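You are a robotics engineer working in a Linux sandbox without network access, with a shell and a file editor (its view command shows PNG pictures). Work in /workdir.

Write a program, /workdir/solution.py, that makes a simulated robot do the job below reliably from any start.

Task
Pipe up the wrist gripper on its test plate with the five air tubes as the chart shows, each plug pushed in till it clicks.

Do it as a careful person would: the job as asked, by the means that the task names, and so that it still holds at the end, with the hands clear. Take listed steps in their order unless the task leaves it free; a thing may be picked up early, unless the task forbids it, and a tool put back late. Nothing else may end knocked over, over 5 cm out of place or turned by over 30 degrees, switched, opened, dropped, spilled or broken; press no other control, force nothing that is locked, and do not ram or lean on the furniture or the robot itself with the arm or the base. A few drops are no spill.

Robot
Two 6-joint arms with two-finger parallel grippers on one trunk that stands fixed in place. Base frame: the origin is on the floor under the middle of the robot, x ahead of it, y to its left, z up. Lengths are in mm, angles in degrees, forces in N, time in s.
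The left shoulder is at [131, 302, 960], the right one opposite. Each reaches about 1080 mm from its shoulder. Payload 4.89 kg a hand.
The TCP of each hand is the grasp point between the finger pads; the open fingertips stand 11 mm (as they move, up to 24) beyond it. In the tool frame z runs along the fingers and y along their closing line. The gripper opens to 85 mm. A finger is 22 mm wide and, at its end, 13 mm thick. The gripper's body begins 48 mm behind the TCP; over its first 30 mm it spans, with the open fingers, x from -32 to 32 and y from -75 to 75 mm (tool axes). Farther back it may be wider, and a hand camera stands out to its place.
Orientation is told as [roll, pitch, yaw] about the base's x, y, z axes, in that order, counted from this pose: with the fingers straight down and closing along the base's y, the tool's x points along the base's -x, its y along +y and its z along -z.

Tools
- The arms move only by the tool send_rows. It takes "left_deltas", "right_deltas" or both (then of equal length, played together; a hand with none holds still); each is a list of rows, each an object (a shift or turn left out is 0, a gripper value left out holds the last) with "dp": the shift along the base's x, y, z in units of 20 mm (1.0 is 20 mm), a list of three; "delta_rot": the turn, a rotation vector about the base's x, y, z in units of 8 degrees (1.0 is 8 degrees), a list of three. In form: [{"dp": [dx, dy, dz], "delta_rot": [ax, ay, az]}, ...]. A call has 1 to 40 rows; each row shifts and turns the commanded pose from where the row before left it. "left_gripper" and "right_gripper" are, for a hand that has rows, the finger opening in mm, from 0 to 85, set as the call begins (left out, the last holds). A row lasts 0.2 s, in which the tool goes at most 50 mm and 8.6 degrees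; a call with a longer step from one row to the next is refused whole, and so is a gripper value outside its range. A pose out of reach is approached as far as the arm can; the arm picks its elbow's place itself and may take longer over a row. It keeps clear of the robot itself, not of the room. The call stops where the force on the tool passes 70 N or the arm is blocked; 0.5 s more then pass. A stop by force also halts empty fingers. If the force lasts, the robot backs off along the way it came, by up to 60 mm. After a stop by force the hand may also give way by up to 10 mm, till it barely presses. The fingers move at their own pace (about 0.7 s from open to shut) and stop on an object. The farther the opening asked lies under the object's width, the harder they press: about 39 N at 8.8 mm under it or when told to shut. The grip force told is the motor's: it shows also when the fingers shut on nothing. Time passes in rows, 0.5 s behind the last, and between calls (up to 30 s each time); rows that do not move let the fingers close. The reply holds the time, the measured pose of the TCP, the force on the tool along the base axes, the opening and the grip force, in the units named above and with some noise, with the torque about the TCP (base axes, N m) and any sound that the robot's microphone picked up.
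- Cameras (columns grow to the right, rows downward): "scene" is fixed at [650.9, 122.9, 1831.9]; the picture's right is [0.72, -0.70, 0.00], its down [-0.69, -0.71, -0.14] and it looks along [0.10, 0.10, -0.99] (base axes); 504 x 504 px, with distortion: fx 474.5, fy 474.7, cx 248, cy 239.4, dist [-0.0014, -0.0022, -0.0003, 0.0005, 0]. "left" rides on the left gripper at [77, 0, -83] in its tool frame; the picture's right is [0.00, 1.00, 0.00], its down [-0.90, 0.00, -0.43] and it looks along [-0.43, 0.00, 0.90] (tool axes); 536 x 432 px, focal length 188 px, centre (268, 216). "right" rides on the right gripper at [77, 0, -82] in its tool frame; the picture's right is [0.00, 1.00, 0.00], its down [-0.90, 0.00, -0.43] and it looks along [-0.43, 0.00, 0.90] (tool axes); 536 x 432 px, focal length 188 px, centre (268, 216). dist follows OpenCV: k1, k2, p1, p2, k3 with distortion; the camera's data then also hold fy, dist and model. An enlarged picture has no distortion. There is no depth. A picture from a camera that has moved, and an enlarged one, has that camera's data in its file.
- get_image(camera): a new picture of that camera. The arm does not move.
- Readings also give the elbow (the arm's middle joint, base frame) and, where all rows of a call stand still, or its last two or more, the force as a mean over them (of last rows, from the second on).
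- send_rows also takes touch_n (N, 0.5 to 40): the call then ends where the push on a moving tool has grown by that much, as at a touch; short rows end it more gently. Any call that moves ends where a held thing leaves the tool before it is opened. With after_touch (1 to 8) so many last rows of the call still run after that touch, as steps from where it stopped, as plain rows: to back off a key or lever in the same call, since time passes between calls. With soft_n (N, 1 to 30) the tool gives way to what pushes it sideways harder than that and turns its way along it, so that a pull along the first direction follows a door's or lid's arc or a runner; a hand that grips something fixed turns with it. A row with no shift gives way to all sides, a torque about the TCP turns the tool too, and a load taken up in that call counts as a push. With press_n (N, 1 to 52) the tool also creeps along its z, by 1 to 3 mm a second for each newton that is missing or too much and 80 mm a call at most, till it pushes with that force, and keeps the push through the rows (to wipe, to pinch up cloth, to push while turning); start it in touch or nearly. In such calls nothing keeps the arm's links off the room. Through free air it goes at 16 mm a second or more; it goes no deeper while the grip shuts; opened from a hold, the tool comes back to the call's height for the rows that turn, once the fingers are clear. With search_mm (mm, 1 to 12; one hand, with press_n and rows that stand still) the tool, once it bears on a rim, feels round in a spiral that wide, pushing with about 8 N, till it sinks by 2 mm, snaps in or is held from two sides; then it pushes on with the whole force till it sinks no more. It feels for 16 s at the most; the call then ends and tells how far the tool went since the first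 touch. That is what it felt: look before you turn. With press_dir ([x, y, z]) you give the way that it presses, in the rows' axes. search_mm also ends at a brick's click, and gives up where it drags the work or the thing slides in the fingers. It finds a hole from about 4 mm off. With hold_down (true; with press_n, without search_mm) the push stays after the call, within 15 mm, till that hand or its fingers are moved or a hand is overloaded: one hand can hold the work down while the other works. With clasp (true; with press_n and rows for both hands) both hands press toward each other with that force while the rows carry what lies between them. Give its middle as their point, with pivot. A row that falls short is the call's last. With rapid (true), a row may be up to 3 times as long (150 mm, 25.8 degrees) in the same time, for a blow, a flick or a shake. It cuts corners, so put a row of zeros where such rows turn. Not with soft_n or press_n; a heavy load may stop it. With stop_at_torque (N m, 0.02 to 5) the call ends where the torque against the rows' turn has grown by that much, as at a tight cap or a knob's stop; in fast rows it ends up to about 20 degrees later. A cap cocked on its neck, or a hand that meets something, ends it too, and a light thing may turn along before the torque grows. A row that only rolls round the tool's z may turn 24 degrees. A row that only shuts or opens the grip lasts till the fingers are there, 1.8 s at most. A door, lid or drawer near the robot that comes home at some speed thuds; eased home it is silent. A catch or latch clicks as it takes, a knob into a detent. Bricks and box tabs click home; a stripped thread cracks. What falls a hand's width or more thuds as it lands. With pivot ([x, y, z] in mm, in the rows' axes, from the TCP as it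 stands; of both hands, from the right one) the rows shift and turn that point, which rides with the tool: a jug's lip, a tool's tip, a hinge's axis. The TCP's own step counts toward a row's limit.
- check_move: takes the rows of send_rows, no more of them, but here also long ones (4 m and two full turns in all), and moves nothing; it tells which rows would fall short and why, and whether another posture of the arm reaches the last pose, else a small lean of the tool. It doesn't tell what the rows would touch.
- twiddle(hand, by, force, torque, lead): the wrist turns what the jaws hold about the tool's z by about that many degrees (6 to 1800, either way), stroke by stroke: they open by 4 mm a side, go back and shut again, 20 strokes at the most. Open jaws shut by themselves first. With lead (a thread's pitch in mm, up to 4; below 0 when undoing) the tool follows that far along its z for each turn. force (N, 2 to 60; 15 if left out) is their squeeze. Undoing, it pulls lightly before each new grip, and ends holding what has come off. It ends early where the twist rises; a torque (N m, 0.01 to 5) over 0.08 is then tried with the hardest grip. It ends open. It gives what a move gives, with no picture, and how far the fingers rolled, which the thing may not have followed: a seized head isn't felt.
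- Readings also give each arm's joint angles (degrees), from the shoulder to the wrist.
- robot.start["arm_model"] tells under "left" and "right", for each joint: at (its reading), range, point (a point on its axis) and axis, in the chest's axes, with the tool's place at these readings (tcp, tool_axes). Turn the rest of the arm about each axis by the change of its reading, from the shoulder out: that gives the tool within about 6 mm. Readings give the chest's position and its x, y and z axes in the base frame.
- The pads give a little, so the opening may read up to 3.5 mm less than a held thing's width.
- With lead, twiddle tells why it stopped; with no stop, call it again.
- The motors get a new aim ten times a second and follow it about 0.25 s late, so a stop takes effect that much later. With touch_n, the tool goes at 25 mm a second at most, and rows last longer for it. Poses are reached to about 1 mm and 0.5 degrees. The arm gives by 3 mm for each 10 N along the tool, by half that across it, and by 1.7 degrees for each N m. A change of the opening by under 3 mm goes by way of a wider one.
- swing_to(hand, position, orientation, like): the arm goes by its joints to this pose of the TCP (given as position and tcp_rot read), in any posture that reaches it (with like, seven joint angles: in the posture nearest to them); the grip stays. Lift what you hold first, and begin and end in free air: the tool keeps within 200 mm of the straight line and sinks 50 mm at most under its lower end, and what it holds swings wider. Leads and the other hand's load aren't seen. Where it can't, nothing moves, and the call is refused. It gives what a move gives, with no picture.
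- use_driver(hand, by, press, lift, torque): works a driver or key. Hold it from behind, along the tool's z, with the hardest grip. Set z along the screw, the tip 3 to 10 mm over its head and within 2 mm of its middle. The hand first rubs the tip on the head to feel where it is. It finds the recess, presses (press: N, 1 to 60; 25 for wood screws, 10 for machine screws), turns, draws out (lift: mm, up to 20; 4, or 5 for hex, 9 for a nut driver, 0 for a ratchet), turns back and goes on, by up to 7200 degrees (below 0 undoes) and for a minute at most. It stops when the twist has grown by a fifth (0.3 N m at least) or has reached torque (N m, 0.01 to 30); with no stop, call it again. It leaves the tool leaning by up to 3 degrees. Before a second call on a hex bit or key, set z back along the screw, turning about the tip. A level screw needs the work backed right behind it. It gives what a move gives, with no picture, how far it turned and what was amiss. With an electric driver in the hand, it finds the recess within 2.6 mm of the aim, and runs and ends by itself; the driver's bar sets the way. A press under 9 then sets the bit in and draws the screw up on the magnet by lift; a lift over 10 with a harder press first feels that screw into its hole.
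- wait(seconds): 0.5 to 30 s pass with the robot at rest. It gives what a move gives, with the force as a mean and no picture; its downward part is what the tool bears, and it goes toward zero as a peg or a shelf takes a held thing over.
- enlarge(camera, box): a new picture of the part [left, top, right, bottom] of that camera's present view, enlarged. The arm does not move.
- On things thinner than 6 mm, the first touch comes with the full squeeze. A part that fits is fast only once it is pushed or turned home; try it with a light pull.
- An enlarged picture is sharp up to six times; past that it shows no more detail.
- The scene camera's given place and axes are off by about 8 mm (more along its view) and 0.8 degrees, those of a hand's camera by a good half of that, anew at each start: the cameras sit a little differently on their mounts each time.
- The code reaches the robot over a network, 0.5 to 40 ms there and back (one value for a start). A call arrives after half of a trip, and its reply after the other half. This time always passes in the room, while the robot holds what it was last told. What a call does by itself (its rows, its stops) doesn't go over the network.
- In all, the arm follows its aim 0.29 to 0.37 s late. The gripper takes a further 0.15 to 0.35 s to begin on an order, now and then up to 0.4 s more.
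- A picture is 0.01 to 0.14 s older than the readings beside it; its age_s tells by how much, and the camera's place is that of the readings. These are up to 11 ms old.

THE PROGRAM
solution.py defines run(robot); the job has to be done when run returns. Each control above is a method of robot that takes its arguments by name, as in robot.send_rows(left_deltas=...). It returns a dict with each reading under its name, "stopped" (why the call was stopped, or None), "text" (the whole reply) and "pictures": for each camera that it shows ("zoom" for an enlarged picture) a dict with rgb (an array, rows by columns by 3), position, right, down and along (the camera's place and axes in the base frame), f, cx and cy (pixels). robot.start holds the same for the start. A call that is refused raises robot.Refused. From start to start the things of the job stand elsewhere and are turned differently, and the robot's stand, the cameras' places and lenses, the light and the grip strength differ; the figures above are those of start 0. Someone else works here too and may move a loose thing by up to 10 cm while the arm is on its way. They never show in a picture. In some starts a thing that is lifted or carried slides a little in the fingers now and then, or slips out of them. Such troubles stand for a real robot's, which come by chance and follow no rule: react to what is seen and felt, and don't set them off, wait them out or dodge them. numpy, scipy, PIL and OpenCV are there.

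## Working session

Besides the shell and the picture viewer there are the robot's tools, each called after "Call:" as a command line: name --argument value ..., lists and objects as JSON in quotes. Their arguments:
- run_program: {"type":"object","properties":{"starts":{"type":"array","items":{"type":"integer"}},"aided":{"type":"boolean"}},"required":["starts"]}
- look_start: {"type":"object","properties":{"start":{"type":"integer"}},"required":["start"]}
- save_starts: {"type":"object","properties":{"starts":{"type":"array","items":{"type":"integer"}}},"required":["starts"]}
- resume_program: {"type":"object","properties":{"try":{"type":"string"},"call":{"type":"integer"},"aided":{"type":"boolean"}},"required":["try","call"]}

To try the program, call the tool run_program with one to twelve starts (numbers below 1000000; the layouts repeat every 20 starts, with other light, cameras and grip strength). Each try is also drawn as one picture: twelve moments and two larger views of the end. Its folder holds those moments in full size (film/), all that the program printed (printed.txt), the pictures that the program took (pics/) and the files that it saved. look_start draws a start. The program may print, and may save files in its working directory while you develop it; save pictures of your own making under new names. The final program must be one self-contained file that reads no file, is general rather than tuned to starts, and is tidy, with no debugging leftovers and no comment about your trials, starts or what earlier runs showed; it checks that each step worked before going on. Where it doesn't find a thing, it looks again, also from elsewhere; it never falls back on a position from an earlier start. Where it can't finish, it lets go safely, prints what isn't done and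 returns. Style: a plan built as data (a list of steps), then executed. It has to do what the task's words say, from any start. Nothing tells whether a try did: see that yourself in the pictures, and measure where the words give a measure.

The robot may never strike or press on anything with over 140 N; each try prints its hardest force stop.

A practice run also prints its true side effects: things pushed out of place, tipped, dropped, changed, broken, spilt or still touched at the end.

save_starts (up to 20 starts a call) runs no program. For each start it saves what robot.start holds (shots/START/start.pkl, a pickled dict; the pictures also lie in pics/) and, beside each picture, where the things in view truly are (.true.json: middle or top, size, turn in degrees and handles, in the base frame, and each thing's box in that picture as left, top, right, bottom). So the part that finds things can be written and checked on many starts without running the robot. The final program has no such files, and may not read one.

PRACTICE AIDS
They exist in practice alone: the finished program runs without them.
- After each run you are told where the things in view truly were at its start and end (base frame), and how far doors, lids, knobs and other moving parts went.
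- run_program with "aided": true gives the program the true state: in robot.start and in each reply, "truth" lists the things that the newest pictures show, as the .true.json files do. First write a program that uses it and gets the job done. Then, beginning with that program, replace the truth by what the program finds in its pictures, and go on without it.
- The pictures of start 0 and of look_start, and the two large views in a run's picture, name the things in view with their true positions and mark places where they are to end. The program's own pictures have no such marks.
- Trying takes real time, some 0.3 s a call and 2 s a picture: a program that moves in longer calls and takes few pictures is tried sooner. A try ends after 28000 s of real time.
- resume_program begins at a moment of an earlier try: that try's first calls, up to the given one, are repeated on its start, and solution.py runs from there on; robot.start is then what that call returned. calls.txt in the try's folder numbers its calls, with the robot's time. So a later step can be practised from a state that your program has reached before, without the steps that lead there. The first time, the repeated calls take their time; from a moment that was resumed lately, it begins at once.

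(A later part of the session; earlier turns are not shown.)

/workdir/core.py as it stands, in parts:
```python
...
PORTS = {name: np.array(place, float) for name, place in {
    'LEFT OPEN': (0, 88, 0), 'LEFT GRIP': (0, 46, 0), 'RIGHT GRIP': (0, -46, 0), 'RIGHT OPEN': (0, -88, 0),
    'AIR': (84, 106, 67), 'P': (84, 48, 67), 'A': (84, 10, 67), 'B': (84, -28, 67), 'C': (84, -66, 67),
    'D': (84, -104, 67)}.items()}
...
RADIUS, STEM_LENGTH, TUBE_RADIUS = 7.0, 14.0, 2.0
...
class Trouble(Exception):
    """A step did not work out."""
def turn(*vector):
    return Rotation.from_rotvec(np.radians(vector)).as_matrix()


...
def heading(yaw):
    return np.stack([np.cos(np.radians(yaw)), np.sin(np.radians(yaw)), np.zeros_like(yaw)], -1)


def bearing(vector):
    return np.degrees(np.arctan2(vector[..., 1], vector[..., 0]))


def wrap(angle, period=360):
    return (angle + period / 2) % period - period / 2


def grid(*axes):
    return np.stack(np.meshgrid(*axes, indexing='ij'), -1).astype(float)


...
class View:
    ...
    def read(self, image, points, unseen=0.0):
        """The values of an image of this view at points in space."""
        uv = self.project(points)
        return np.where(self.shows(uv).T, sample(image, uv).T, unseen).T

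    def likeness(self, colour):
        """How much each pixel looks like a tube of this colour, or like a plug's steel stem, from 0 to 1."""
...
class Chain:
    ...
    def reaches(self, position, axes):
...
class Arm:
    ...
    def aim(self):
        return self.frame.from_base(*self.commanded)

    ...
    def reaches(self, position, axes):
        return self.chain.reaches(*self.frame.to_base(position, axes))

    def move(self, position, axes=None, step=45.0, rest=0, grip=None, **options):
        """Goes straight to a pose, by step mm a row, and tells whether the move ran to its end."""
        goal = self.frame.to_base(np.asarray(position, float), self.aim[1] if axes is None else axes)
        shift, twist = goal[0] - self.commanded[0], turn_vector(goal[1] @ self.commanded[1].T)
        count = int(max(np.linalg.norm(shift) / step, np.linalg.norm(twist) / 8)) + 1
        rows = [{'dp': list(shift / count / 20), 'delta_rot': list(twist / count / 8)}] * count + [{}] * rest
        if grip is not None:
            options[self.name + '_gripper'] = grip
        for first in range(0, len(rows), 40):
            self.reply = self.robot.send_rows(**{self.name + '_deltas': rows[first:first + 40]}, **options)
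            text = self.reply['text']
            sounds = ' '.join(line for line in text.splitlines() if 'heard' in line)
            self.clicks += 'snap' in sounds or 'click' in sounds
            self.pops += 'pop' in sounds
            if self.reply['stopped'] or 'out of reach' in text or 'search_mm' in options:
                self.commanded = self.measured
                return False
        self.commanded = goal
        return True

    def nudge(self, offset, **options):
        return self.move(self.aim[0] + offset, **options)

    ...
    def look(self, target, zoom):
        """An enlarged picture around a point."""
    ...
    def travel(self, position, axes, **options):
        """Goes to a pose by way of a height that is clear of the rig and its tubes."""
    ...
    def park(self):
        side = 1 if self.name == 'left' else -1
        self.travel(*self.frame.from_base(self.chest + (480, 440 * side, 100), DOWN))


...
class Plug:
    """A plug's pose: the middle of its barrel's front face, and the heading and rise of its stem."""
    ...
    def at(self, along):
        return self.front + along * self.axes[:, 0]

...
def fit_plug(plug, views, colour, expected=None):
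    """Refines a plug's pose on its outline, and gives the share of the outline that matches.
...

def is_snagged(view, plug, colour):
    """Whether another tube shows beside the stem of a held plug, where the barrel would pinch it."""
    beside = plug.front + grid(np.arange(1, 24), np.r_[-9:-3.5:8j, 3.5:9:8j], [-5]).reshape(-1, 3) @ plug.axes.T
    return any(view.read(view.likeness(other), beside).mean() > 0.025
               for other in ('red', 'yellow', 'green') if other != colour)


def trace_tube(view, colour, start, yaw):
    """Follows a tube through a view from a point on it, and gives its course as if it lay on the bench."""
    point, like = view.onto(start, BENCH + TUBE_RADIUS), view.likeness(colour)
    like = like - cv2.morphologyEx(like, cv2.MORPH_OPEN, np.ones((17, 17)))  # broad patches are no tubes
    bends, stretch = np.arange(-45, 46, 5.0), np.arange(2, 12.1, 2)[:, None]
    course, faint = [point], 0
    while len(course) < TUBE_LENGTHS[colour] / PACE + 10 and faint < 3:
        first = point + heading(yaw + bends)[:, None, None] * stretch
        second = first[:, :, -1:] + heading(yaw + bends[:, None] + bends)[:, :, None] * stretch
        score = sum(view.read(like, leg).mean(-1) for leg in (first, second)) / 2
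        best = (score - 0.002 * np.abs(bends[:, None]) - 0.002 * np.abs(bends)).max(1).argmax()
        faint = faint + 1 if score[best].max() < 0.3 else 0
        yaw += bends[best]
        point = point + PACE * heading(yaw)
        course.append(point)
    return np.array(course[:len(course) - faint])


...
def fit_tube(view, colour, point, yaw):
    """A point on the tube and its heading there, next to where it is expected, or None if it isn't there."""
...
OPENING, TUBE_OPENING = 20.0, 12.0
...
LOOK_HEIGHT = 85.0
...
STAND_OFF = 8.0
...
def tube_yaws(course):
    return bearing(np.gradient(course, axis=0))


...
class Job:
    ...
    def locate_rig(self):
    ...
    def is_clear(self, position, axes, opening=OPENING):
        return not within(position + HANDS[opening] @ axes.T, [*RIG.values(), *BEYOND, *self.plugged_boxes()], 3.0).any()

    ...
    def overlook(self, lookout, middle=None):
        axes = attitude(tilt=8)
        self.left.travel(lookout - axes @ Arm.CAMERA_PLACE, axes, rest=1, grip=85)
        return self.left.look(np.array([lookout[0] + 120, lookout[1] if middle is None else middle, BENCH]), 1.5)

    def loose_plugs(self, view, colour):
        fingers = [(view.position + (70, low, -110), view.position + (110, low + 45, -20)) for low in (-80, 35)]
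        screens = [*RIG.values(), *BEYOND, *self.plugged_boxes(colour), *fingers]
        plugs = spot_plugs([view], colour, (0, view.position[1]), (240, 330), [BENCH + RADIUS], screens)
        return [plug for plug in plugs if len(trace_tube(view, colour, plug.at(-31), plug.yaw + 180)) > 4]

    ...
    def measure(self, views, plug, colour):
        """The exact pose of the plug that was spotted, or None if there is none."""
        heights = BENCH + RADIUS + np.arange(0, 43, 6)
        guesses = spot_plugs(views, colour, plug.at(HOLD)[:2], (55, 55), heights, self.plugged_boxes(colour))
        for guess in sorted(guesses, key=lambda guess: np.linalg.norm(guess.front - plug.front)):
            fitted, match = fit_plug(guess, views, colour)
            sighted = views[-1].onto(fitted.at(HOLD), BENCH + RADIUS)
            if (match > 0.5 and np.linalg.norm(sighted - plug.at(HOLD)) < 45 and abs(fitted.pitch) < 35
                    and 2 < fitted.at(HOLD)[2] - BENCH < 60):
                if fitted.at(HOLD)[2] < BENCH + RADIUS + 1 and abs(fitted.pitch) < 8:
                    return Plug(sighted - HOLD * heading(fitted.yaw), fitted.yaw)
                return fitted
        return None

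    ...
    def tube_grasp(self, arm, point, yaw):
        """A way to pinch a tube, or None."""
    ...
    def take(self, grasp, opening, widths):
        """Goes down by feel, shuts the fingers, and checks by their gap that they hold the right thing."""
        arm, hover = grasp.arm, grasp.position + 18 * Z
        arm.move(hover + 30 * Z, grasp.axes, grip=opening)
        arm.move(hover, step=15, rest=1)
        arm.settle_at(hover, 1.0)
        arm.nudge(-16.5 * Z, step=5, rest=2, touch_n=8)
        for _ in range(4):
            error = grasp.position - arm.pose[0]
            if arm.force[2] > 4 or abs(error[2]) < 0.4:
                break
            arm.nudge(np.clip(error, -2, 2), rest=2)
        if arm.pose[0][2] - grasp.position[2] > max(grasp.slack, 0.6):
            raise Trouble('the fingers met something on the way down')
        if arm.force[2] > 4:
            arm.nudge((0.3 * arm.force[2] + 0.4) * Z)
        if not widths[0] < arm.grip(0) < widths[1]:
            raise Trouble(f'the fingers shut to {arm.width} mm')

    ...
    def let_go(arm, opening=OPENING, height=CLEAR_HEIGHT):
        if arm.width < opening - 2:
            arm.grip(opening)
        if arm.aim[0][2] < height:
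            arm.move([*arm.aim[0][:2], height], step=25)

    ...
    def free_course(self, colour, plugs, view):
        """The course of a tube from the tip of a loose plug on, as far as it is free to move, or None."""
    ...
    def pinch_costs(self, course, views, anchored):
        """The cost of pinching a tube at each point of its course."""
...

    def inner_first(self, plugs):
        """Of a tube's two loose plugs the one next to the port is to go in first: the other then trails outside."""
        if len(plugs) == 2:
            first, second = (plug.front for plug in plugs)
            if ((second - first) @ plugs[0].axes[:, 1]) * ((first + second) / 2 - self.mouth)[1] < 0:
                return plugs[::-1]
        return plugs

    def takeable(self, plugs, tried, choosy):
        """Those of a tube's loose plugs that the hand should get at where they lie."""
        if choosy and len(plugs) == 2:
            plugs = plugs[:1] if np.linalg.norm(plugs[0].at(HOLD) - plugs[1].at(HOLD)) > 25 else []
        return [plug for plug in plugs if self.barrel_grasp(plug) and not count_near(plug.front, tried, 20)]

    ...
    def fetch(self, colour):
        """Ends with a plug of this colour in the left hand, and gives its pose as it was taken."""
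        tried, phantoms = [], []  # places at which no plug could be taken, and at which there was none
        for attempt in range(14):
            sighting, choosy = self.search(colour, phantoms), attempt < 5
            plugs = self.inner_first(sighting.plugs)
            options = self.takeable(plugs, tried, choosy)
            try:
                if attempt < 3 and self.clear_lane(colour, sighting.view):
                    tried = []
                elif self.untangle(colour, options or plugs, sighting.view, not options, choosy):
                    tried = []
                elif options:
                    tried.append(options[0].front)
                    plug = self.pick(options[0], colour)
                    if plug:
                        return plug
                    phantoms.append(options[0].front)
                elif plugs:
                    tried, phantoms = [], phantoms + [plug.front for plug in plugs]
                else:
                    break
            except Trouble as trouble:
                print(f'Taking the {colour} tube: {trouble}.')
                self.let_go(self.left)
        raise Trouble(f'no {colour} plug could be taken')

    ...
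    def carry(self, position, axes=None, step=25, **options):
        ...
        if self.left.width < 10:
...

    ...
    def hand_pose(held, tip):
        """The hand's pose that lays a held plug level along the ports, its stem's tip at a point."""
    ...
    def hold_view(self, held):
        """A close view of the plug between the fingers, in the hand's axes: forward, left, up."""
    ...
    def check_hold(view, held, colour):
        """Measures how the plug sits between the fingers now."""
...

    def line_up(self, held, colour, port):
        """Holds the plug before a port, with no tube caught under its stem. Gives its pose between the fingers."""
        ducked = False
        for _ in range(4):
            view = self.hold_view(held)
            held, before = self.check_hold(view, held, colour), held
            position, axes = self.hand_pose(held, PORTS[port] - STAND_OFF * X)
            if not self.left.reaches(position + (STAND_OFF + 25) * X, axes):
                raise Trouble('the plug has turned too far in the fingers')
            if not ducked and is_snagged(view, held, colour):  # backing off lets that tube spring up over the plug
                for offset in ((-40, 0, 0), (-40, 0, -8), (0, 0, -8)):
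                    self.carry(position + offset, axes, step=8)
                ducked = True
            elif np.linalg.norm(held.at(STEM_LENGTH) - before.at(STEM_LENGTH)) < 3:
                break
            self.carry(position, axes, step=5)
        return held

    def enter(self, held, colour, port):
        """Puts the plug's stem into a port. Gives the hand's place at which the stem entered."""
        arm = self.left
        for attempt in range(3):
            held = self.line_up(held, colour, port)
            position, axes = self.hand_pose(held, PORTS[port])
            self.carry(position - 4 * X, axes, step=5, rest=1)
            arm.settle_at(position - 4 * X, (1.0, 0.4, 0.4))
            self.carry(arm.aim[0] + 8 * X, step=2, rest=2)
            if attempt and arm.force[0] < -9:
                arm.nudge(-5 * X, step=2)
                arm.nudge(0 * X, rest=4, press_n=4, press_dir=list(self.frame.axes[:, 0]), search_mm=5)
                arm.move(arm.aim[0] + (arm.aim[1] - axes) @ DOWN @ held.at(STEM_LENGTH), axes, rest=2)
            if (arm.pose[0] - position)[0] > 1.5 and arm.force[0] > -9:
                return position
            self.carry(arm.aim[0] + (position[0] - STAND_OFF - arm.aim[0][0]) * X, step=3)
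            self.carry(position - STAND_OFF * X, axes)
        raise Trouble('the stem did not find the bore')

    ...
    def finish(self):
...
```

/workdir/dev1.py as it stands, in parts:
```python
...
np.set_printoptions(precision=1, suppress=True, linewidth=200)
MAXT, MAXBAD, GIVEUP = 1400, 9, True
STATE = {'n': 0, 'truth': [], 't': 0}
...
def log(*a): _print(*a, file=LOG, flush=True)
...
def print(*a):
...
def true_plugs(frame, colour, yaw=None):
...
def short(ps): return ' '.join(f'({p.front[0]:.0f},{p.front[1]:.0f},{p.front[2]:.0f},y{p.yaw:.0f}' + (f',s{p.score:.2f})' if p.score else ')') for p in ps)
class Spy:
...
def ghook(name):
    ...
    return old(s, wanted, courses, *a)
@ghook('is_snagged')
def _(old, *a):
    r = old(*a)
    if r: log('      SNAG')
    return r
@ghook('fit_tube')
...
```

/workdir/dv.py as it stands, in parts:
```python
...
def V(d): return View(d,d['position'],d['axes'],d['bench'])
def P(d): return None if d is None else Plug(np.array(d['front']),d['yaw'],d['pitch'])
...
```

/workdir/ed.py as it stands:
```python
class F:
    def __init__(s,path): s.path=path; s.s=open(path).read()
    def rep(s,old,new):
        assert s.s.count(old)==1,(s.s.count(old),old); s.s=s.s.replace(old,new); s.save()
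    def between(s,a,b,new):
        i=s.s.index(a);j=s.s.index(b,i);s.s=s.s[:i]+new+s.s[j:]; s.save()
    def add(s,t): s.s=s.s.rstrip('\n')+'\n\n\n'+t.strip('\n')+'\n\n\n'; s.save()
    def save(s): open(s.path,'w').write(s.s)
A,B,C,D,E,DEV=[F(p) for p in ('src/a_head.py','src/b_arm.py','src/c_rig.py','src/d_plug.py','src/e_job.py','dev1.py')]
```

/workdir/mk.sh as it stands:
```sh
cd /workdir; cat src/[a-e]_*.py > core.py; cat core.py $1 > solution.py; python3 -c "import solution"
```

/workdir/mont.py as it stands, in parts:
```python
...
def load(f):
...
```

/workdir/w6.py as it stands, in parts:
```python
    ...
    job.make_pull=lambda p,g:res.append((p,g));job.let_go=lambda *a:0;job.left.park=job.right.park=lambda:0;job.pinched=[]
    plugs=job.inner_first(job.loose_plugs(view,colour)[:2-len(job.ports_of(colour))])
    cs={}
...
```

```bash
cd /workdir; python3 - <<'E'
from ed import *
E.rep("""            fitted, match = fit_plug(guess, views, colour)
""","""            fits = [fit_plug(start, views, colour) for start in (guess, Plug(guess.at(-27), wrap(guess.yaw + 180)))]
            fitted, match = max(fits, key=lambda fit: fit[1] + 0.1 * fit[0].axes[:, 0] @ plug.axes[:, 0])
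""")
E.rep("abs(fitted.pitch) < 35","abs(fitted.pitch) < 45")
E.rep("""        arm.move(hover + 30 * Z, grasp.axes, grip=opening)
""","""        if not arm.move(hover + 30 * Z, grasp.axes, grip=opening):
            raise Trouble('the hand does not reach it')
""")
B.rep('''    def move(self, position, axes=None''','''    def wrist_turn(self, position, axes):
        """How far a pose (base frame) has the hand turned against the arm's own heading."""
        return wrap(bearing(axes[:, 1]) - 90 - bearing(position - self.chain.points[0]))

    def move(self, position, axes=None''')
B.rep('''        shift, twist = goal[0] -''','''        swing = self.wrist_turn(*goal) - self.wrist_turn(*self.commanded)
        if abs(swing) > 160:  # the shorter way round might take the wrist against its stop
            for _ in range(2):
                self.move(self.aim[0], turn(0, 0, swing / 3) @ self.aim[1])
        shift, twist = goal[0] -''')
E.between("    def inner_first(self, plugs):","    def takeable",'''    def inner_first(self, colour, plugs, view):
        """Of a tube's two loose plugs the one next to the port is to go in first: the other then trails outside.

        The way that the tube bends tells which leg is the left one, since the legs may lie crossed.
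        """
        if len(plugs) < 2:
            return plugs
        first, second = plugs
        leg = trace_tube(view, colour, first.at(-31), first.yaw + 180)
        bend = wrap(np.diff(tube_yaws(leg))).sum()
        side = -bend if abs(bend) > 120 else (second.front - first.front) @ first.axes[:, 1]
        return plugs if side * ((first.front + second.front) / 2 - self.mouth)[1] > 0 else plugs[::-1]

''')
E.rep("self.inner_first(sighting.plugs)","self.inner_first(colour, sighting.plugs, sighting.view)")
D.between("def is_snagged","def trace_tube",'''def snagged_side(view, plug, colour):
    """On which side of a held plug's stem another tube shows, where the barrel would pinch it: 1, -1 or 0 for none."""
    for side in (-1, 1):
        strip = grid(np.arange(1, 24), side * np.linspace(3.5, 9, 8), [-5]).reshape(-1, 3)
        if any(view.read(view.likeness(other), plug.front + strip @ plug.axes.T).mean() > 0.05
               for other in ('red', 'yellow', 'green') if other != colour):
            return side
    return 0


''')
E.between("    def line_up(self","    def enter(self",'''    def shake_off(self, position, axes, side, duck):
        """Gets a tube on this side of the stem out of the way, by ducking under it or by brushing it aside."""
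        brush = [(0, 0, 35), (0, -45 * side, 35), (0, -45 * side, -4), (0, 0, -4)]
        if duck or not self.is_clear(position + brush[2], axes):
            brush = [(-40, 0, 0), (-40, 0, -8), (0, 0, -8)]
        for offset in brush:
            self.carry(position + offset, axes, step=8, touch_n=12)

    def line_up(self, held, colour, port):
        """Holds the plug before a port, with no tube caught under its stem. Gives its pose between the fingers."""
        snags = 0
        for _ in range(5):
            view = self.hold_view(held)
            held, before = self.check_hold(view, held, colour), held
            position, axes = self.hand_pose(held, PORTS[port] - STAND_OFF * X)
            if not self.left.reaches(position + (STAND_OFF + 25) * X, axes):
                raise Trouble('the plug has turned too far in the fingers')
            side = snagged_side(view, held, colour)
            if side and snags < 3:
                self.shake_off(position, axes, side, duck=snags == 1)
                snags += 1
            elif np.linalg.norm(held.at(STEM_LENGTH) - before.at(STEM_LENGTH)) < 3:
                break
            self.carry(position, axes, step=5)
        return held

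''')
DEV.rep("""@ghook('is_snagged')
def _(old, *a):
    r = old(*a)
    if r: log('      SNAG')
""","""@ghook('snagged_side')
def _(old, *a):
    r = old(*a)
    if r: log('      SNAG', r)
    elif FORCE and a[2] in ('green', 'black') and STATE['job'].mouth[2] == 0 and a[2] not in STATE.setdefault('forced', []):
        STATE['forced'].append(a[2]); log('      forced SNAG'); return -1
""")
DEV.rep("MAXT, MAXBAD","FORCE = False\nMAXT, MAXBAD")
E
sed -i 's/job.inner_first(job.loose_plugs(view,colour)\[:2-len(job.ports_of(colour))\])/job.inner_first(colour,job.loose_plugs(view,colour)[:2-len(job.ports_of(colour))],view)/' w6.py
sh mk.sh; cat > t11.py <<'E'
from w5 import *
n=0
for f in sorted(glob.glob('runs/02[57]*/*_held.pkl')):
    d=load(f);s=snagged_side(V(d['view']),P(d['est']),d['colour'])
    if s: print(f,d['colour'],s)
for f in sorted(glob.glob('runs/02[57]*/*_over.pkl')):
    d=load(f);c=d['colour'];plugs=[P(p) for p in d['ests']][:2]
    if len(plugs)<2 or c in d['entered'].values(): continue
    v=V(d['view']);first,second=plugs
    leg = trace_tube(v, c, first.at(-31), first.yaw + 180);bend=wrap(np.diff(tube_yaws(leg))).sum();side=(second.front - first.front) @ first.axes[:, 1];n+=1
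    if abs(bend)<=120 or side*bend>0: print(f[5:-9],c,len(leg),round(bend),round(side))
print(n)
E
python3 t11.py
cat > x3.py <<'E'
def run(robot):
    job = Job(Spy(robot)); job.locate_rig(); job.right.park()
    STATE['quiet'] = True; arm = job.left; colour = 'blue'
    def top(name, y):
        v = job.overlook(np.array([-160., y, 330]), y)
        pl = grid(np.arange(200, -240, -2.), np.arange(y + 180, y - 180, -2.), [-28])[:, :, 0]
        cv2.imwrite(name + '.png', v.read(v.rgb, pl).astype(np.uint8)[..., ::-1]); return v
    ways = [[(150, 45, 205), (110, 0, 110)], [(140, 0, 205)], [(150, 80, 205), (110, 0, 110)], [(150, 45, 205), (110, -25, 110)],
            [(150, 60, 205), (120, 60, 150), (100, -15, 110)], [(130, 40, 165), (100, -10, 100)], [(90, 50, 205), (90, -10, 110)]]
    first = int(abs(robot.start['right_position'][1])) % len(ways)
    view = top('h0', 340)
    for k in range(7):
        w = (first + k) % len(ways)
        try:
            plugs = job.loose_plugs(view, colour)[:2]
            course = job.free_course(colour, plugs, view)
            yaws = wrap(tube_yaws(course), 180); bend = course[cdist(course, course[[0, -1]]).min(1).argmax()]
            off = np.linalg.norm(course - bend, axis=1)
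            costs = job.pinch_costs(course, [view], False) + 2 * np.abs(off - 45) + job.random.uniform(0, 20, len(off))
            i = costs.argmin()
            grasp = job.tube_grasp(arm, course[i], yaws[i])
            arm.travel(grasp.position + LOOK_HEIGHT * Z, grasp.axes, rest=1, grip=TUBE_OPENING)
            found = fit_tube(arm.look(course[i], 2.5), colour, course[i], yaws[i])
            grasp = job.tube_grasp(arm, *(found or (course[i], yaws[i])))
            job.take(grasp, TUBE_OPENING, (0.8, 9))
            twist = -bearing(course[[0, -1]].mean(0) - bend); u = X
            v = Y * np.sign(np.cross(heading(-twist), course.mean(0) - course[i])[2])
            goal = np.array([-70, 400 - 20 * v[1], arm.aim[0][2]]); axes = turn(0, 0, twist) @ grasp.axes
            arm.nudge(ways[w][0][2] * Z, step=20)
            for a, b, h in ways[w] + [(0, 0, 4)]:
                arm.move(goal + a * u + b * v + h * Z, axes, step=10, touch_n=10)
            job.let_go(arm, TUBE_OPENING)
            view = top(f'h{k + 1}_way{w}', 340)
            log('WAY', w, 'off', round(off[i]), 'v', v[1], short(true_plugs(job.frame, colour, 0)))
        except (Trouble, AttributeError, TypeError) as e:
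            log('trouble', e); job.let_go(arm); job.pinched.append(course[i]); view = top(f'h{k + 1}_none', 340)
    job.finish()
E
cat dev1.py x3.py > x.py; sh mk.sh x.py; rm -f log.txt
```

```text
runs/025_start27/038_held.pkl black -1
runs/027_start41/041_held.pkl green -1
runs/027_start41/042_held.pkl green -1
025_start25/005 yellow 17 -10 19
025_start25/016 red 21 20 73
025_start25/036 green 20 0 37
025_start25/045 black 24 10 -116
025_start27/026 green 25 0 -63
025_start28/014 yellow 18 10 -50
025_start28/072 black 24 15 104
025_start28/084 blue 22 -155 -25
025_start28/093 blue 14 -15 -24
025_start28/094 blue 43 135 21
025_start37/004 red 24 5 -37
025_start37/023 green 22 15 -47
025_start38/004 red 10 -15 -37
025_start38/026 green 22 -10 -32
025_start39/026 green 24 0 38
025_start40/017 green 23 -20 59
025_start40/059 black 61 -115 102
025_start40/064 black 24 -15 87
025_start40/066 black 23 -20 -86
025_start43/004 yellow 19 -20 58
025_start43/005 yellow 22 -10 -55
025_start43/029 green 27 -40 38
025_start44/004 red 19 5 -38
025_start45/005 yellow 20 -20 18
025_start45/008 yellow 19 -20 18
025_start45/012 yellow 16 -15 -114
025_start45/013 yellow 24 -25 123
025_start45/016 yellow 19 -10 -73
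025_start45/017 yellow 19 -25 80
025_start45/024 red 21 15 -94
025_start45/035 green 22 0 37
025_start48/004 yellow 17 -10 44
025_start48/015 red 24 15 -115
025_start48/019 red 24 15 -104
025_start48/033 green 26 -35 55
025_start48/042 black 23 25 -80
025_start48/048 blue 40 -115 150
027_start41/008 yellow 18 5 -45
027_start41/035 green 20 -5 36
027_start41/039 green 23 10 -77
027_start41/046 black 24 -20 101
027_start51/023 yellow 17 -5 245
027_start51/026 red 16 -25 -157
027_start51/030 red 14 -20 -146
027_start51/034 red 11 -10 -158
027_start51/042 red 57 115 -149
027_start51/046 red 57 115 -188
027_start51/060 green 24 -5 38
027_start52/006 red 25 15 -37
027_start52/016 green 16 0 87
027_start53/001 yellow 19 -15 38
027_start53/002 yellow 19 -15 38
027_start53/032 green 22 0 56
027_start53/041 black 26 15 -62
027_start55/008 red 58 -200 -44
027_start55/032 black 21 -30 26
027_start55/038 blue 5 0 26
027_start56/005 yellow 25 0 -42
027_start56/013 red 22 15 -56
027_start56/026 green 23 -15 41
027_start58/013 red 17 10 151
027_start58/026 green 22 -10 34
027_start59/021 green 23 5 38
027_start60/021 green 29 -110 42
027_start60/025 green 24 -5 -78
027_start60/044 black 63 -210 -29
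027_start64/004 red 19 5 -13
027_start64/007 red 18 5 -92
027_start64/035 black 22 20 -98
027_start68/004 yellow 14 10 -40
027_start68/033 black 22 10 123
027_start68/039 blue 45 0 -30
027_start88/004 yellow 20 -10 -46
027_start88/033 black 22 5 119
027_start88/039 blue 39 -170 -38
227
```

Call:
run_program --starts '[62,65,67,70]' --aided true

```text
start 62: the program ran to its end; ended at 353 s after 165 calls; force stops 0; side effects: none; picture: runs/028_start62/film.png
truly, at the start (base frame, mm): blue air tube middle [689.0, 491.0, 743.0]; blue tube plug middle [765.0, 541.0, 747.0], turned -69.0 degrees; blue tube plug middle [779.0, 505.0, 747.0], turned -69.0 degrees; red air tube middle [836.0, 453.0, 743.0]; red tube plug middle [958.0, 483.0, 747.0], turned -85.0 degrees; red tube plug middle [961.0, 445.0, 747.0], turned -85.0 degrees; yellow air tube middle [762.0, 379.0, 743.0]; yellow tube plug middle [886.0, 401.0, 747.0], turned -89.0 degrees; yellow tube plug middle [887.0, 363.0, 747.0], turned -89.0 degrees; green air tube middle [857.0, -47.0, 743.0]; green tube plug middle [983.0, -13.0, 747.0], turned -83.0 degrees; green tube plug middle [988.0, -51.0, 747.0], turned -83.0 degrees; black air tube middle [708.0, -112.0, 743.0]; black tube plug middle [840.0, -87.0, 747.0], turned -88.0 degrees; black tube plug middle [844.0, -116.0, 747.0], turned -84.0 degrees; star knob middle [745.0, -380.0, 887.0], turned -90.0 degrees
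truly, at the end (base frame, mm): blue air tube middle [776.0, 574.0, 752.0]; blue tube plug middle [854.0, 540.0, 747.0], turned 79.0 degrees; blue tube plug middle [858.0, 556.0, 747.0], turned 62.0 degrees; red air tube middle [836.0, 453.0, 743.0]; red tube plug middle [958.0, 483.0, 747.0], turned -85.0 degrees; red tube plug middle [961.0, 445.0, 747.0], turned -85.0 degrees; yellow air tube middle [762.0, 379.0, 743.0]; yellow tube plug middle [886.0, 401.0, 747.0], turned -89.0 degrees; yellow tube plug middle [887.0, 363.0, 747.0], turned -89.0 degrees; green air tube middle [857.0, -47.0, 743.0]; green tube plug middle [983.0, -13.0, 747.0], turned -83.0 degrees; green tube plug middle [988.0, -51.0, 747.0], turned -83.0 degrees; black air tube middle [708.0, -112.0, 743.0]; black tube plug middle [840.0, -87.0, 747.0], turned -88.0 degrees; black tube plug middle [844.0, -116.0, 747.0], turned -84.0 degrees; star knob middle [745.0, -380.0, 887.0], turned -90.0 degrees

start 65: the program ran to its end; ended at 310 s after 148 calls; force stops 0; side effects: none; picture: runs/028_start65/film.png
truly, at the start (base frame, mm): blue air tube middle [798.0, 549.0, 743.0]; blue tube plug middle [888.0, 561.0, 747.0], turned -95.0 degrees; blue tube plug middle [885.0, 523.0, 747.0], turned -95.0 degrees; red air tube middle [834.0, 392.0, 743.0]; red tube plug middle [959.0, 405.0, 747.0], turned -93.0 degrees; red tube plug middle [957.0, 367.0, 747.0], turned -93.0 degrees; yellow air tube middle [699.0, 327.0, 743.0]; yellow tube plug middle [808.0, 390.0, 747.0], turned -67.0 degrees; yellow tube plug middle [821.0, 355.0, 747.0], turned -69.0 degrees; green air tube middle [665.0, 33.0, 743.0]; green tube plug middle [794.0, 14.0, 747.0],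 turned -107.0 degrees; green tube plug middle [783.0, -22.0, 747.0], turned -107.0 degrees; black air tube middle [877.0, -166.0, 743.0]; black tube plug middle [994.0, -97.0, 747.0], turned -68.0 degrees; black tube plug middle [1009.0, -133.0, 747.0], turned -68.0 degrees; star knob middle [745.0, -380.0, 887.0], turned -90.0 degrees
truly, at the end (base frame, mm): blue air tube middle [760.0, 579.0, 750.0]; blue tube plug middle [830.0, 620.0, 747.0], turned 134.0 degrees; blue tube plug middle [837.0, 572.0, 747.0], turned 68.0 degrees; red air tube middle [834.0, 392.0, 743.0]; red tube plug middle [959.0, 405.0, 747.0], turned -93.0 degrees; red tube plug middle [957.0, 367.0, 747.0], turned -93.0 degrees; yellow air tube middle [699.0, 327.0, 743.0]; yellow tube plug middle [808.0, 390.0, 747.0], turned -67.0 degrees; yellow tube plug middle [821.0, 355.0, 747.0], turned -69.0 degrees; green air tube middle [665.0, 33.0, 743.0]; green tube plug middle [794.0, 14.0, 747.0], turned -107.0 degrees; green tube plug middle [783.0, -22.0, 747.0], turned -107.0 degrees; black air tube middle [877.0, -166.0, 743.0]; black tube plug middle [994.0, -97.0, 747.0], turned -68.0 degrees; black tube plug middle [1009.0, -133.0, 747.0], turned -68.0 degrees; star knob middle [745.0, -380.0, 887.0], turned -90.0 degrees

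start 67: the program ran to its end; ended at 296 s after 149 calls; force stops 0; side effects: none; picture: runs/028_start67/film.png
truly, at the start (base frame, mm): blue air tube middle [750.0, 544.0, 743.0]; blue tube plug middle [838.0, 564.0, 747.0], turned -89.0 degrees; blue tube plug middle [839.0, 526.0, 747.0], turned -89.0 degrees; red air tube middle [861.0, 418.0, 743.0]; red tube plug middle [970.0, 394.0, 747.0], turned -88.0 degrees; red tube plug middle [971.0, 356.0, 747.0], turned -88.0 degrees; yellow air tube middle [761.0, 387.0, 743.0]; yellow tube plug middle [886.0, 390.0, 747.0], turned -97.0 degrees; yellow tube plug middle [882.0, 352.0, 747.0], turned -97.0 degrees; green air tube middle [827.0, -34.0, 743.0]; green tube plug middle [953.0, 0.0, 747.0], turned -83.0 degrees; green tube plug middle [958.0, -38.0, 747.0], turned -83.0 degrees; black air tube middle [755.0, -195.0, 743.0]; black tube plug middle [861.0, -114.0, 747.0], turned -54.0 degrees; black tube plug middle [883.0, -145.0, 747.0], turned -54.0 degrees; white element middle [725.0, -265.0, 776.0], turned -90.0 degrees
truly, at the end (base frame, mm): blue air tube middle [755.0, 597.0, 750.0]; blue tube plug middle [861.0, 585.0, 747.0], turned -94.0 degrees; blue tube plug middle [784.0, 527.0, 747.0], turned -128.0 degrees; red air tube middle [861.0, 418.0, 743.0]; red tube plug middle [970.0, 394.0, 747.0], turned -88.0 degrees; red tube plug middle [971.0, 356.0, 747.0], turned -88.0 degrees; yellow air tube middle [761.0, 387.0, 743.0]; yellow tube plug middle [886.0, 390.0, 747.0], turned -97.0 degrees; yellow tube plug middle [882.0, 352.0, 747.0], turned -97.0 degrees; green air tube middle [827.0, -34.0, 743.0]; green tube plug middle [953.0, 0.0, 747.0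], turned -83.0 degrees; green tube plug middle [958.0, -38.0, 747.0], turned -83.0 degrees; black air tube middle [755.0, -195.0, 743.0]; black tube plug middle [861.0, -114.0, 747.0], turned -54.0 degrees; black tube plug middle [883.0, -145.0, 747.0], turned -54.0 degrees; star knob middle [745.0, -380.0, 887.0], turned -90.0 degrees

start 70: the program ran to its end; ended at 337 s after 167 calls; force stops 0; side effects: none; picture: runs/028_start70/film.png
truly, at the start (base frame, mm): blue air tube middle [692.0, 520.0, 743.0]; blue tube plug middle [780.0, 543.0, 747.0], turned -87.0 degrees; blue tube plug middle [781.0, 505.0, 747.0], turned -87.0 degrees; red air tube middle [770.0, 451.0, 743.0]; red tube plug middle [892.0, 479.0, 747.0], turned -86.0 degrees; red tube plug middle [895.0, 441.0, 747.0], turned -86.0 degrees; yellow air tube middle [883.0, 350.0, 743.0]; yellow tube plug middle [1001.0, 361.0, 747.0], turned -81.0 degrees; yellow tube plug middle [1007.0, 324.0, 747.0], turned -81.0 degrees; green air tube middle [644.0, 162.0, 743.0]; green tube plug middle [766.0, 117.0, 747.0], turned -118.0 degrees; green tube plug middle [748.0, 83.0, 747.0], turned -118.0 degrees; black air tube middle [838.0, -43.0, 743.0]; black tube plug middle [973.0, -58.0, 747.0], turned -105.0 degrees; black tube plug middle [964.0, -95.0, 747.0], turned -105.0 degrees; white element middle [725.0, -265.0, 776.0], turned -90.0 degrees
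truly, at the end (base frame, mm): blue air tube middle [732.0, 589.0, 745.0]; blue tube plug middle [826.0, 571.0, 747.0], turned -89.0 degrees; blue tube plug middle [805.0, 616.0, 747.0], turned -66.0 degrees; red air tube middle [770.0, 451.0, 743.0]; red tube plug middle [892.0, 479.0, 747.0], turned -86.0 degrees; red tube plug middle [895.0, 441.0, 747.0], turned -86.0 degrees; yellow air tube middle [883.0, 350.0, 743.0]; yellow tube plug middle [1001.0, 361.0, 747.0], turned -81.0 degrees; yellow tube plug middle [1007.0, 324.0, 747.0], turned -81.0 degrees; green air tube middle [644.0, 162.0, 743.0]; green tube plug middle [766.0, 117.0, 747.0], turned -118.0 degrees; green tube plug middle [748.0, 83.0, 747.0], turned -118.0 degrees; black air tube middle [838.0, -43.0, 743.0]; black tube plug middle [973.0, -58.0, 747.0], turned -105.0 degrees; black tube plug middle [964.0, -95.0, 747.0], turned -105.0 degrees; star knob middle [745.0, -380.0, 887.0], turned -90.0 degrees
```

```bash
cd /workdir; ls runs | tail -8; grep "WAY\|trouble" runs/028_start*/log.txt | cut -c1-220; ls runs/028_start62 | head -50; wc -l src/*.py
```

```text
027_start60
027_start64
027_start68
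027_start88
028_start62
028_start65
028_start67
028_start70
runs/028_start62/log.txt:WAY 3 off 45 v 1.0 (61,409,-26,y21) (55,367,-26,y-6)
runs/028_start62/log.txt:WAY 4 off 36 v 1.0 (56,391,-26,y-1) (46,406,-26,y-7)
runs/028_start62/log.txt:WAY 5 off 47 v 1.0 (43,389,-26,y3) (39,404,-26,y-1)
runs/028_start62/log.txt:WAY 6 off 39 v -1.0 (44,420,-26,y17) (37,432,-26,y5)
runs/028_start62/log.txt:WAY 0 off 42 v 1.0 (57,355,-26,y-16) (50,372,-26,y-28)
runs/028_start62/log.txt:WAY 1 off 45 v 1.0 (45,379,-26,y0) (43,394,-26,y-15)
runs/028_start62/log.txt:WAY 2 off 42 v 1.0 (46,359,-26,y-11) (49,373,-26,y-28)
runs/028_start65/log.txt:WAY 5 off 46 v 1.0 (68,377,-26,y8) (55,389,-26,y8)
runs/028_start65/log.txt:WAY 6 off 40 v 1.0 (47,392,-26,y5) (40,405,-26,y-3)
runs/028_start65/log.txt:WAY 0 off 51 v 1.0 (37,372,-26,y1) (41,386,-26,y-16)
runs/028_start65/log.txt:WAY 1 off 39 v 1.0 (55,362,-26,y-2) (54,375,-26,y-21)
runs/028_start65/log.txt:WAY 2 off 46 v 1.0 (54,369,-26,y-1) (53,383,-26,y-18)
runs/028_start65/log.txt:WAY 3 off 42 v 1.0 (49,342,-26,y-12) (51,355,-26,y-31)
runs/028_start65/log.txt:WAY 4 off 46 v -1.0 (20,446,-26,y44) (29,389,-26,y-22)
runs/028_start67/log.txt:WAY 4 off 47 v 1.0 (49,411,-26,y27) (47,357,-26,y-11)
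runs/028_start67/log.txt:WAY 5 off 46 v 1.0 (45,389,-23,y4) (29,361,-26,y-24)
runs/028_start67/log.txt:WAY 6 off 46 v 1.0 (43,370,-26,y-10) (31,409,-26,y0)
runs/028_start67/log.txt:WAY 0 off 41 v 1.0 (48,368,-26,y-11) (42,391,-26,y-10)
runs/028_start67/log.txt:WAY 1 off 53 v -1.0 (38,458,-26,y22) (16,381,-26,y-31)
runs/028_start67/log.txt:trouble the fingers met something on the way down
runs/028_start67/log.txt:WAY 3 off 82 v 1.0 (52,405,-26,y-4) (-26,342,-26,y-38)
runs/028_start70/log.txt:WAY 4 off 46 v 1.0 (53,313,-26,y-29) (53,391,-26,y1)
runs/028_start70/log.txt:WAY 5 off 72 v 1.0 (13,349,-26,y-16) (6,430,-26,y13)
runs/028_start70/log.txt:WAY 6 off 67 v 1.0 (15,354,-26,y-9) (5,440,-26,y21)
runs/028_start70/log.txt:WAY 0 off 57 v 1.0 (22,349,-26,y-9) (13,439,-26,y21)
runs/028_start70/log.txt:WAY 1 off 65 v 1.0 (10,343,-26,y-16) (15,399,-26,y-5)
runs/028_start70/log.txt:WAY 2 off 68 v -1.0 (18,372,-26,y-7) (6,436,-26,y17)
runs/028_start70/log.txt:WAY 3 off 74 v -1.0 (18,391,-26,y1) (-3,440,-26,y24)
001_tube.pkl
002_tube.pkl
003_tube.pkl
004_tube.pkl
005_tube.pkl
006_tube.pkl
007_tube.pkl
calls.txt
film
film.png
h0.png
h1_way3.png
h2_way4.png
h3_way5.png
h4_way6.png
h5_way0.png
h6_way1.png
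h7_way2.png
log.txt
pics
printed.txt
solution.py
wide0.pkl
  196 src/a_head.py
  148 src/b_arm.py
  124 src/c_rig.py
  259 src/d_plug.py
  759 src/e_job.py
 1486 total
```

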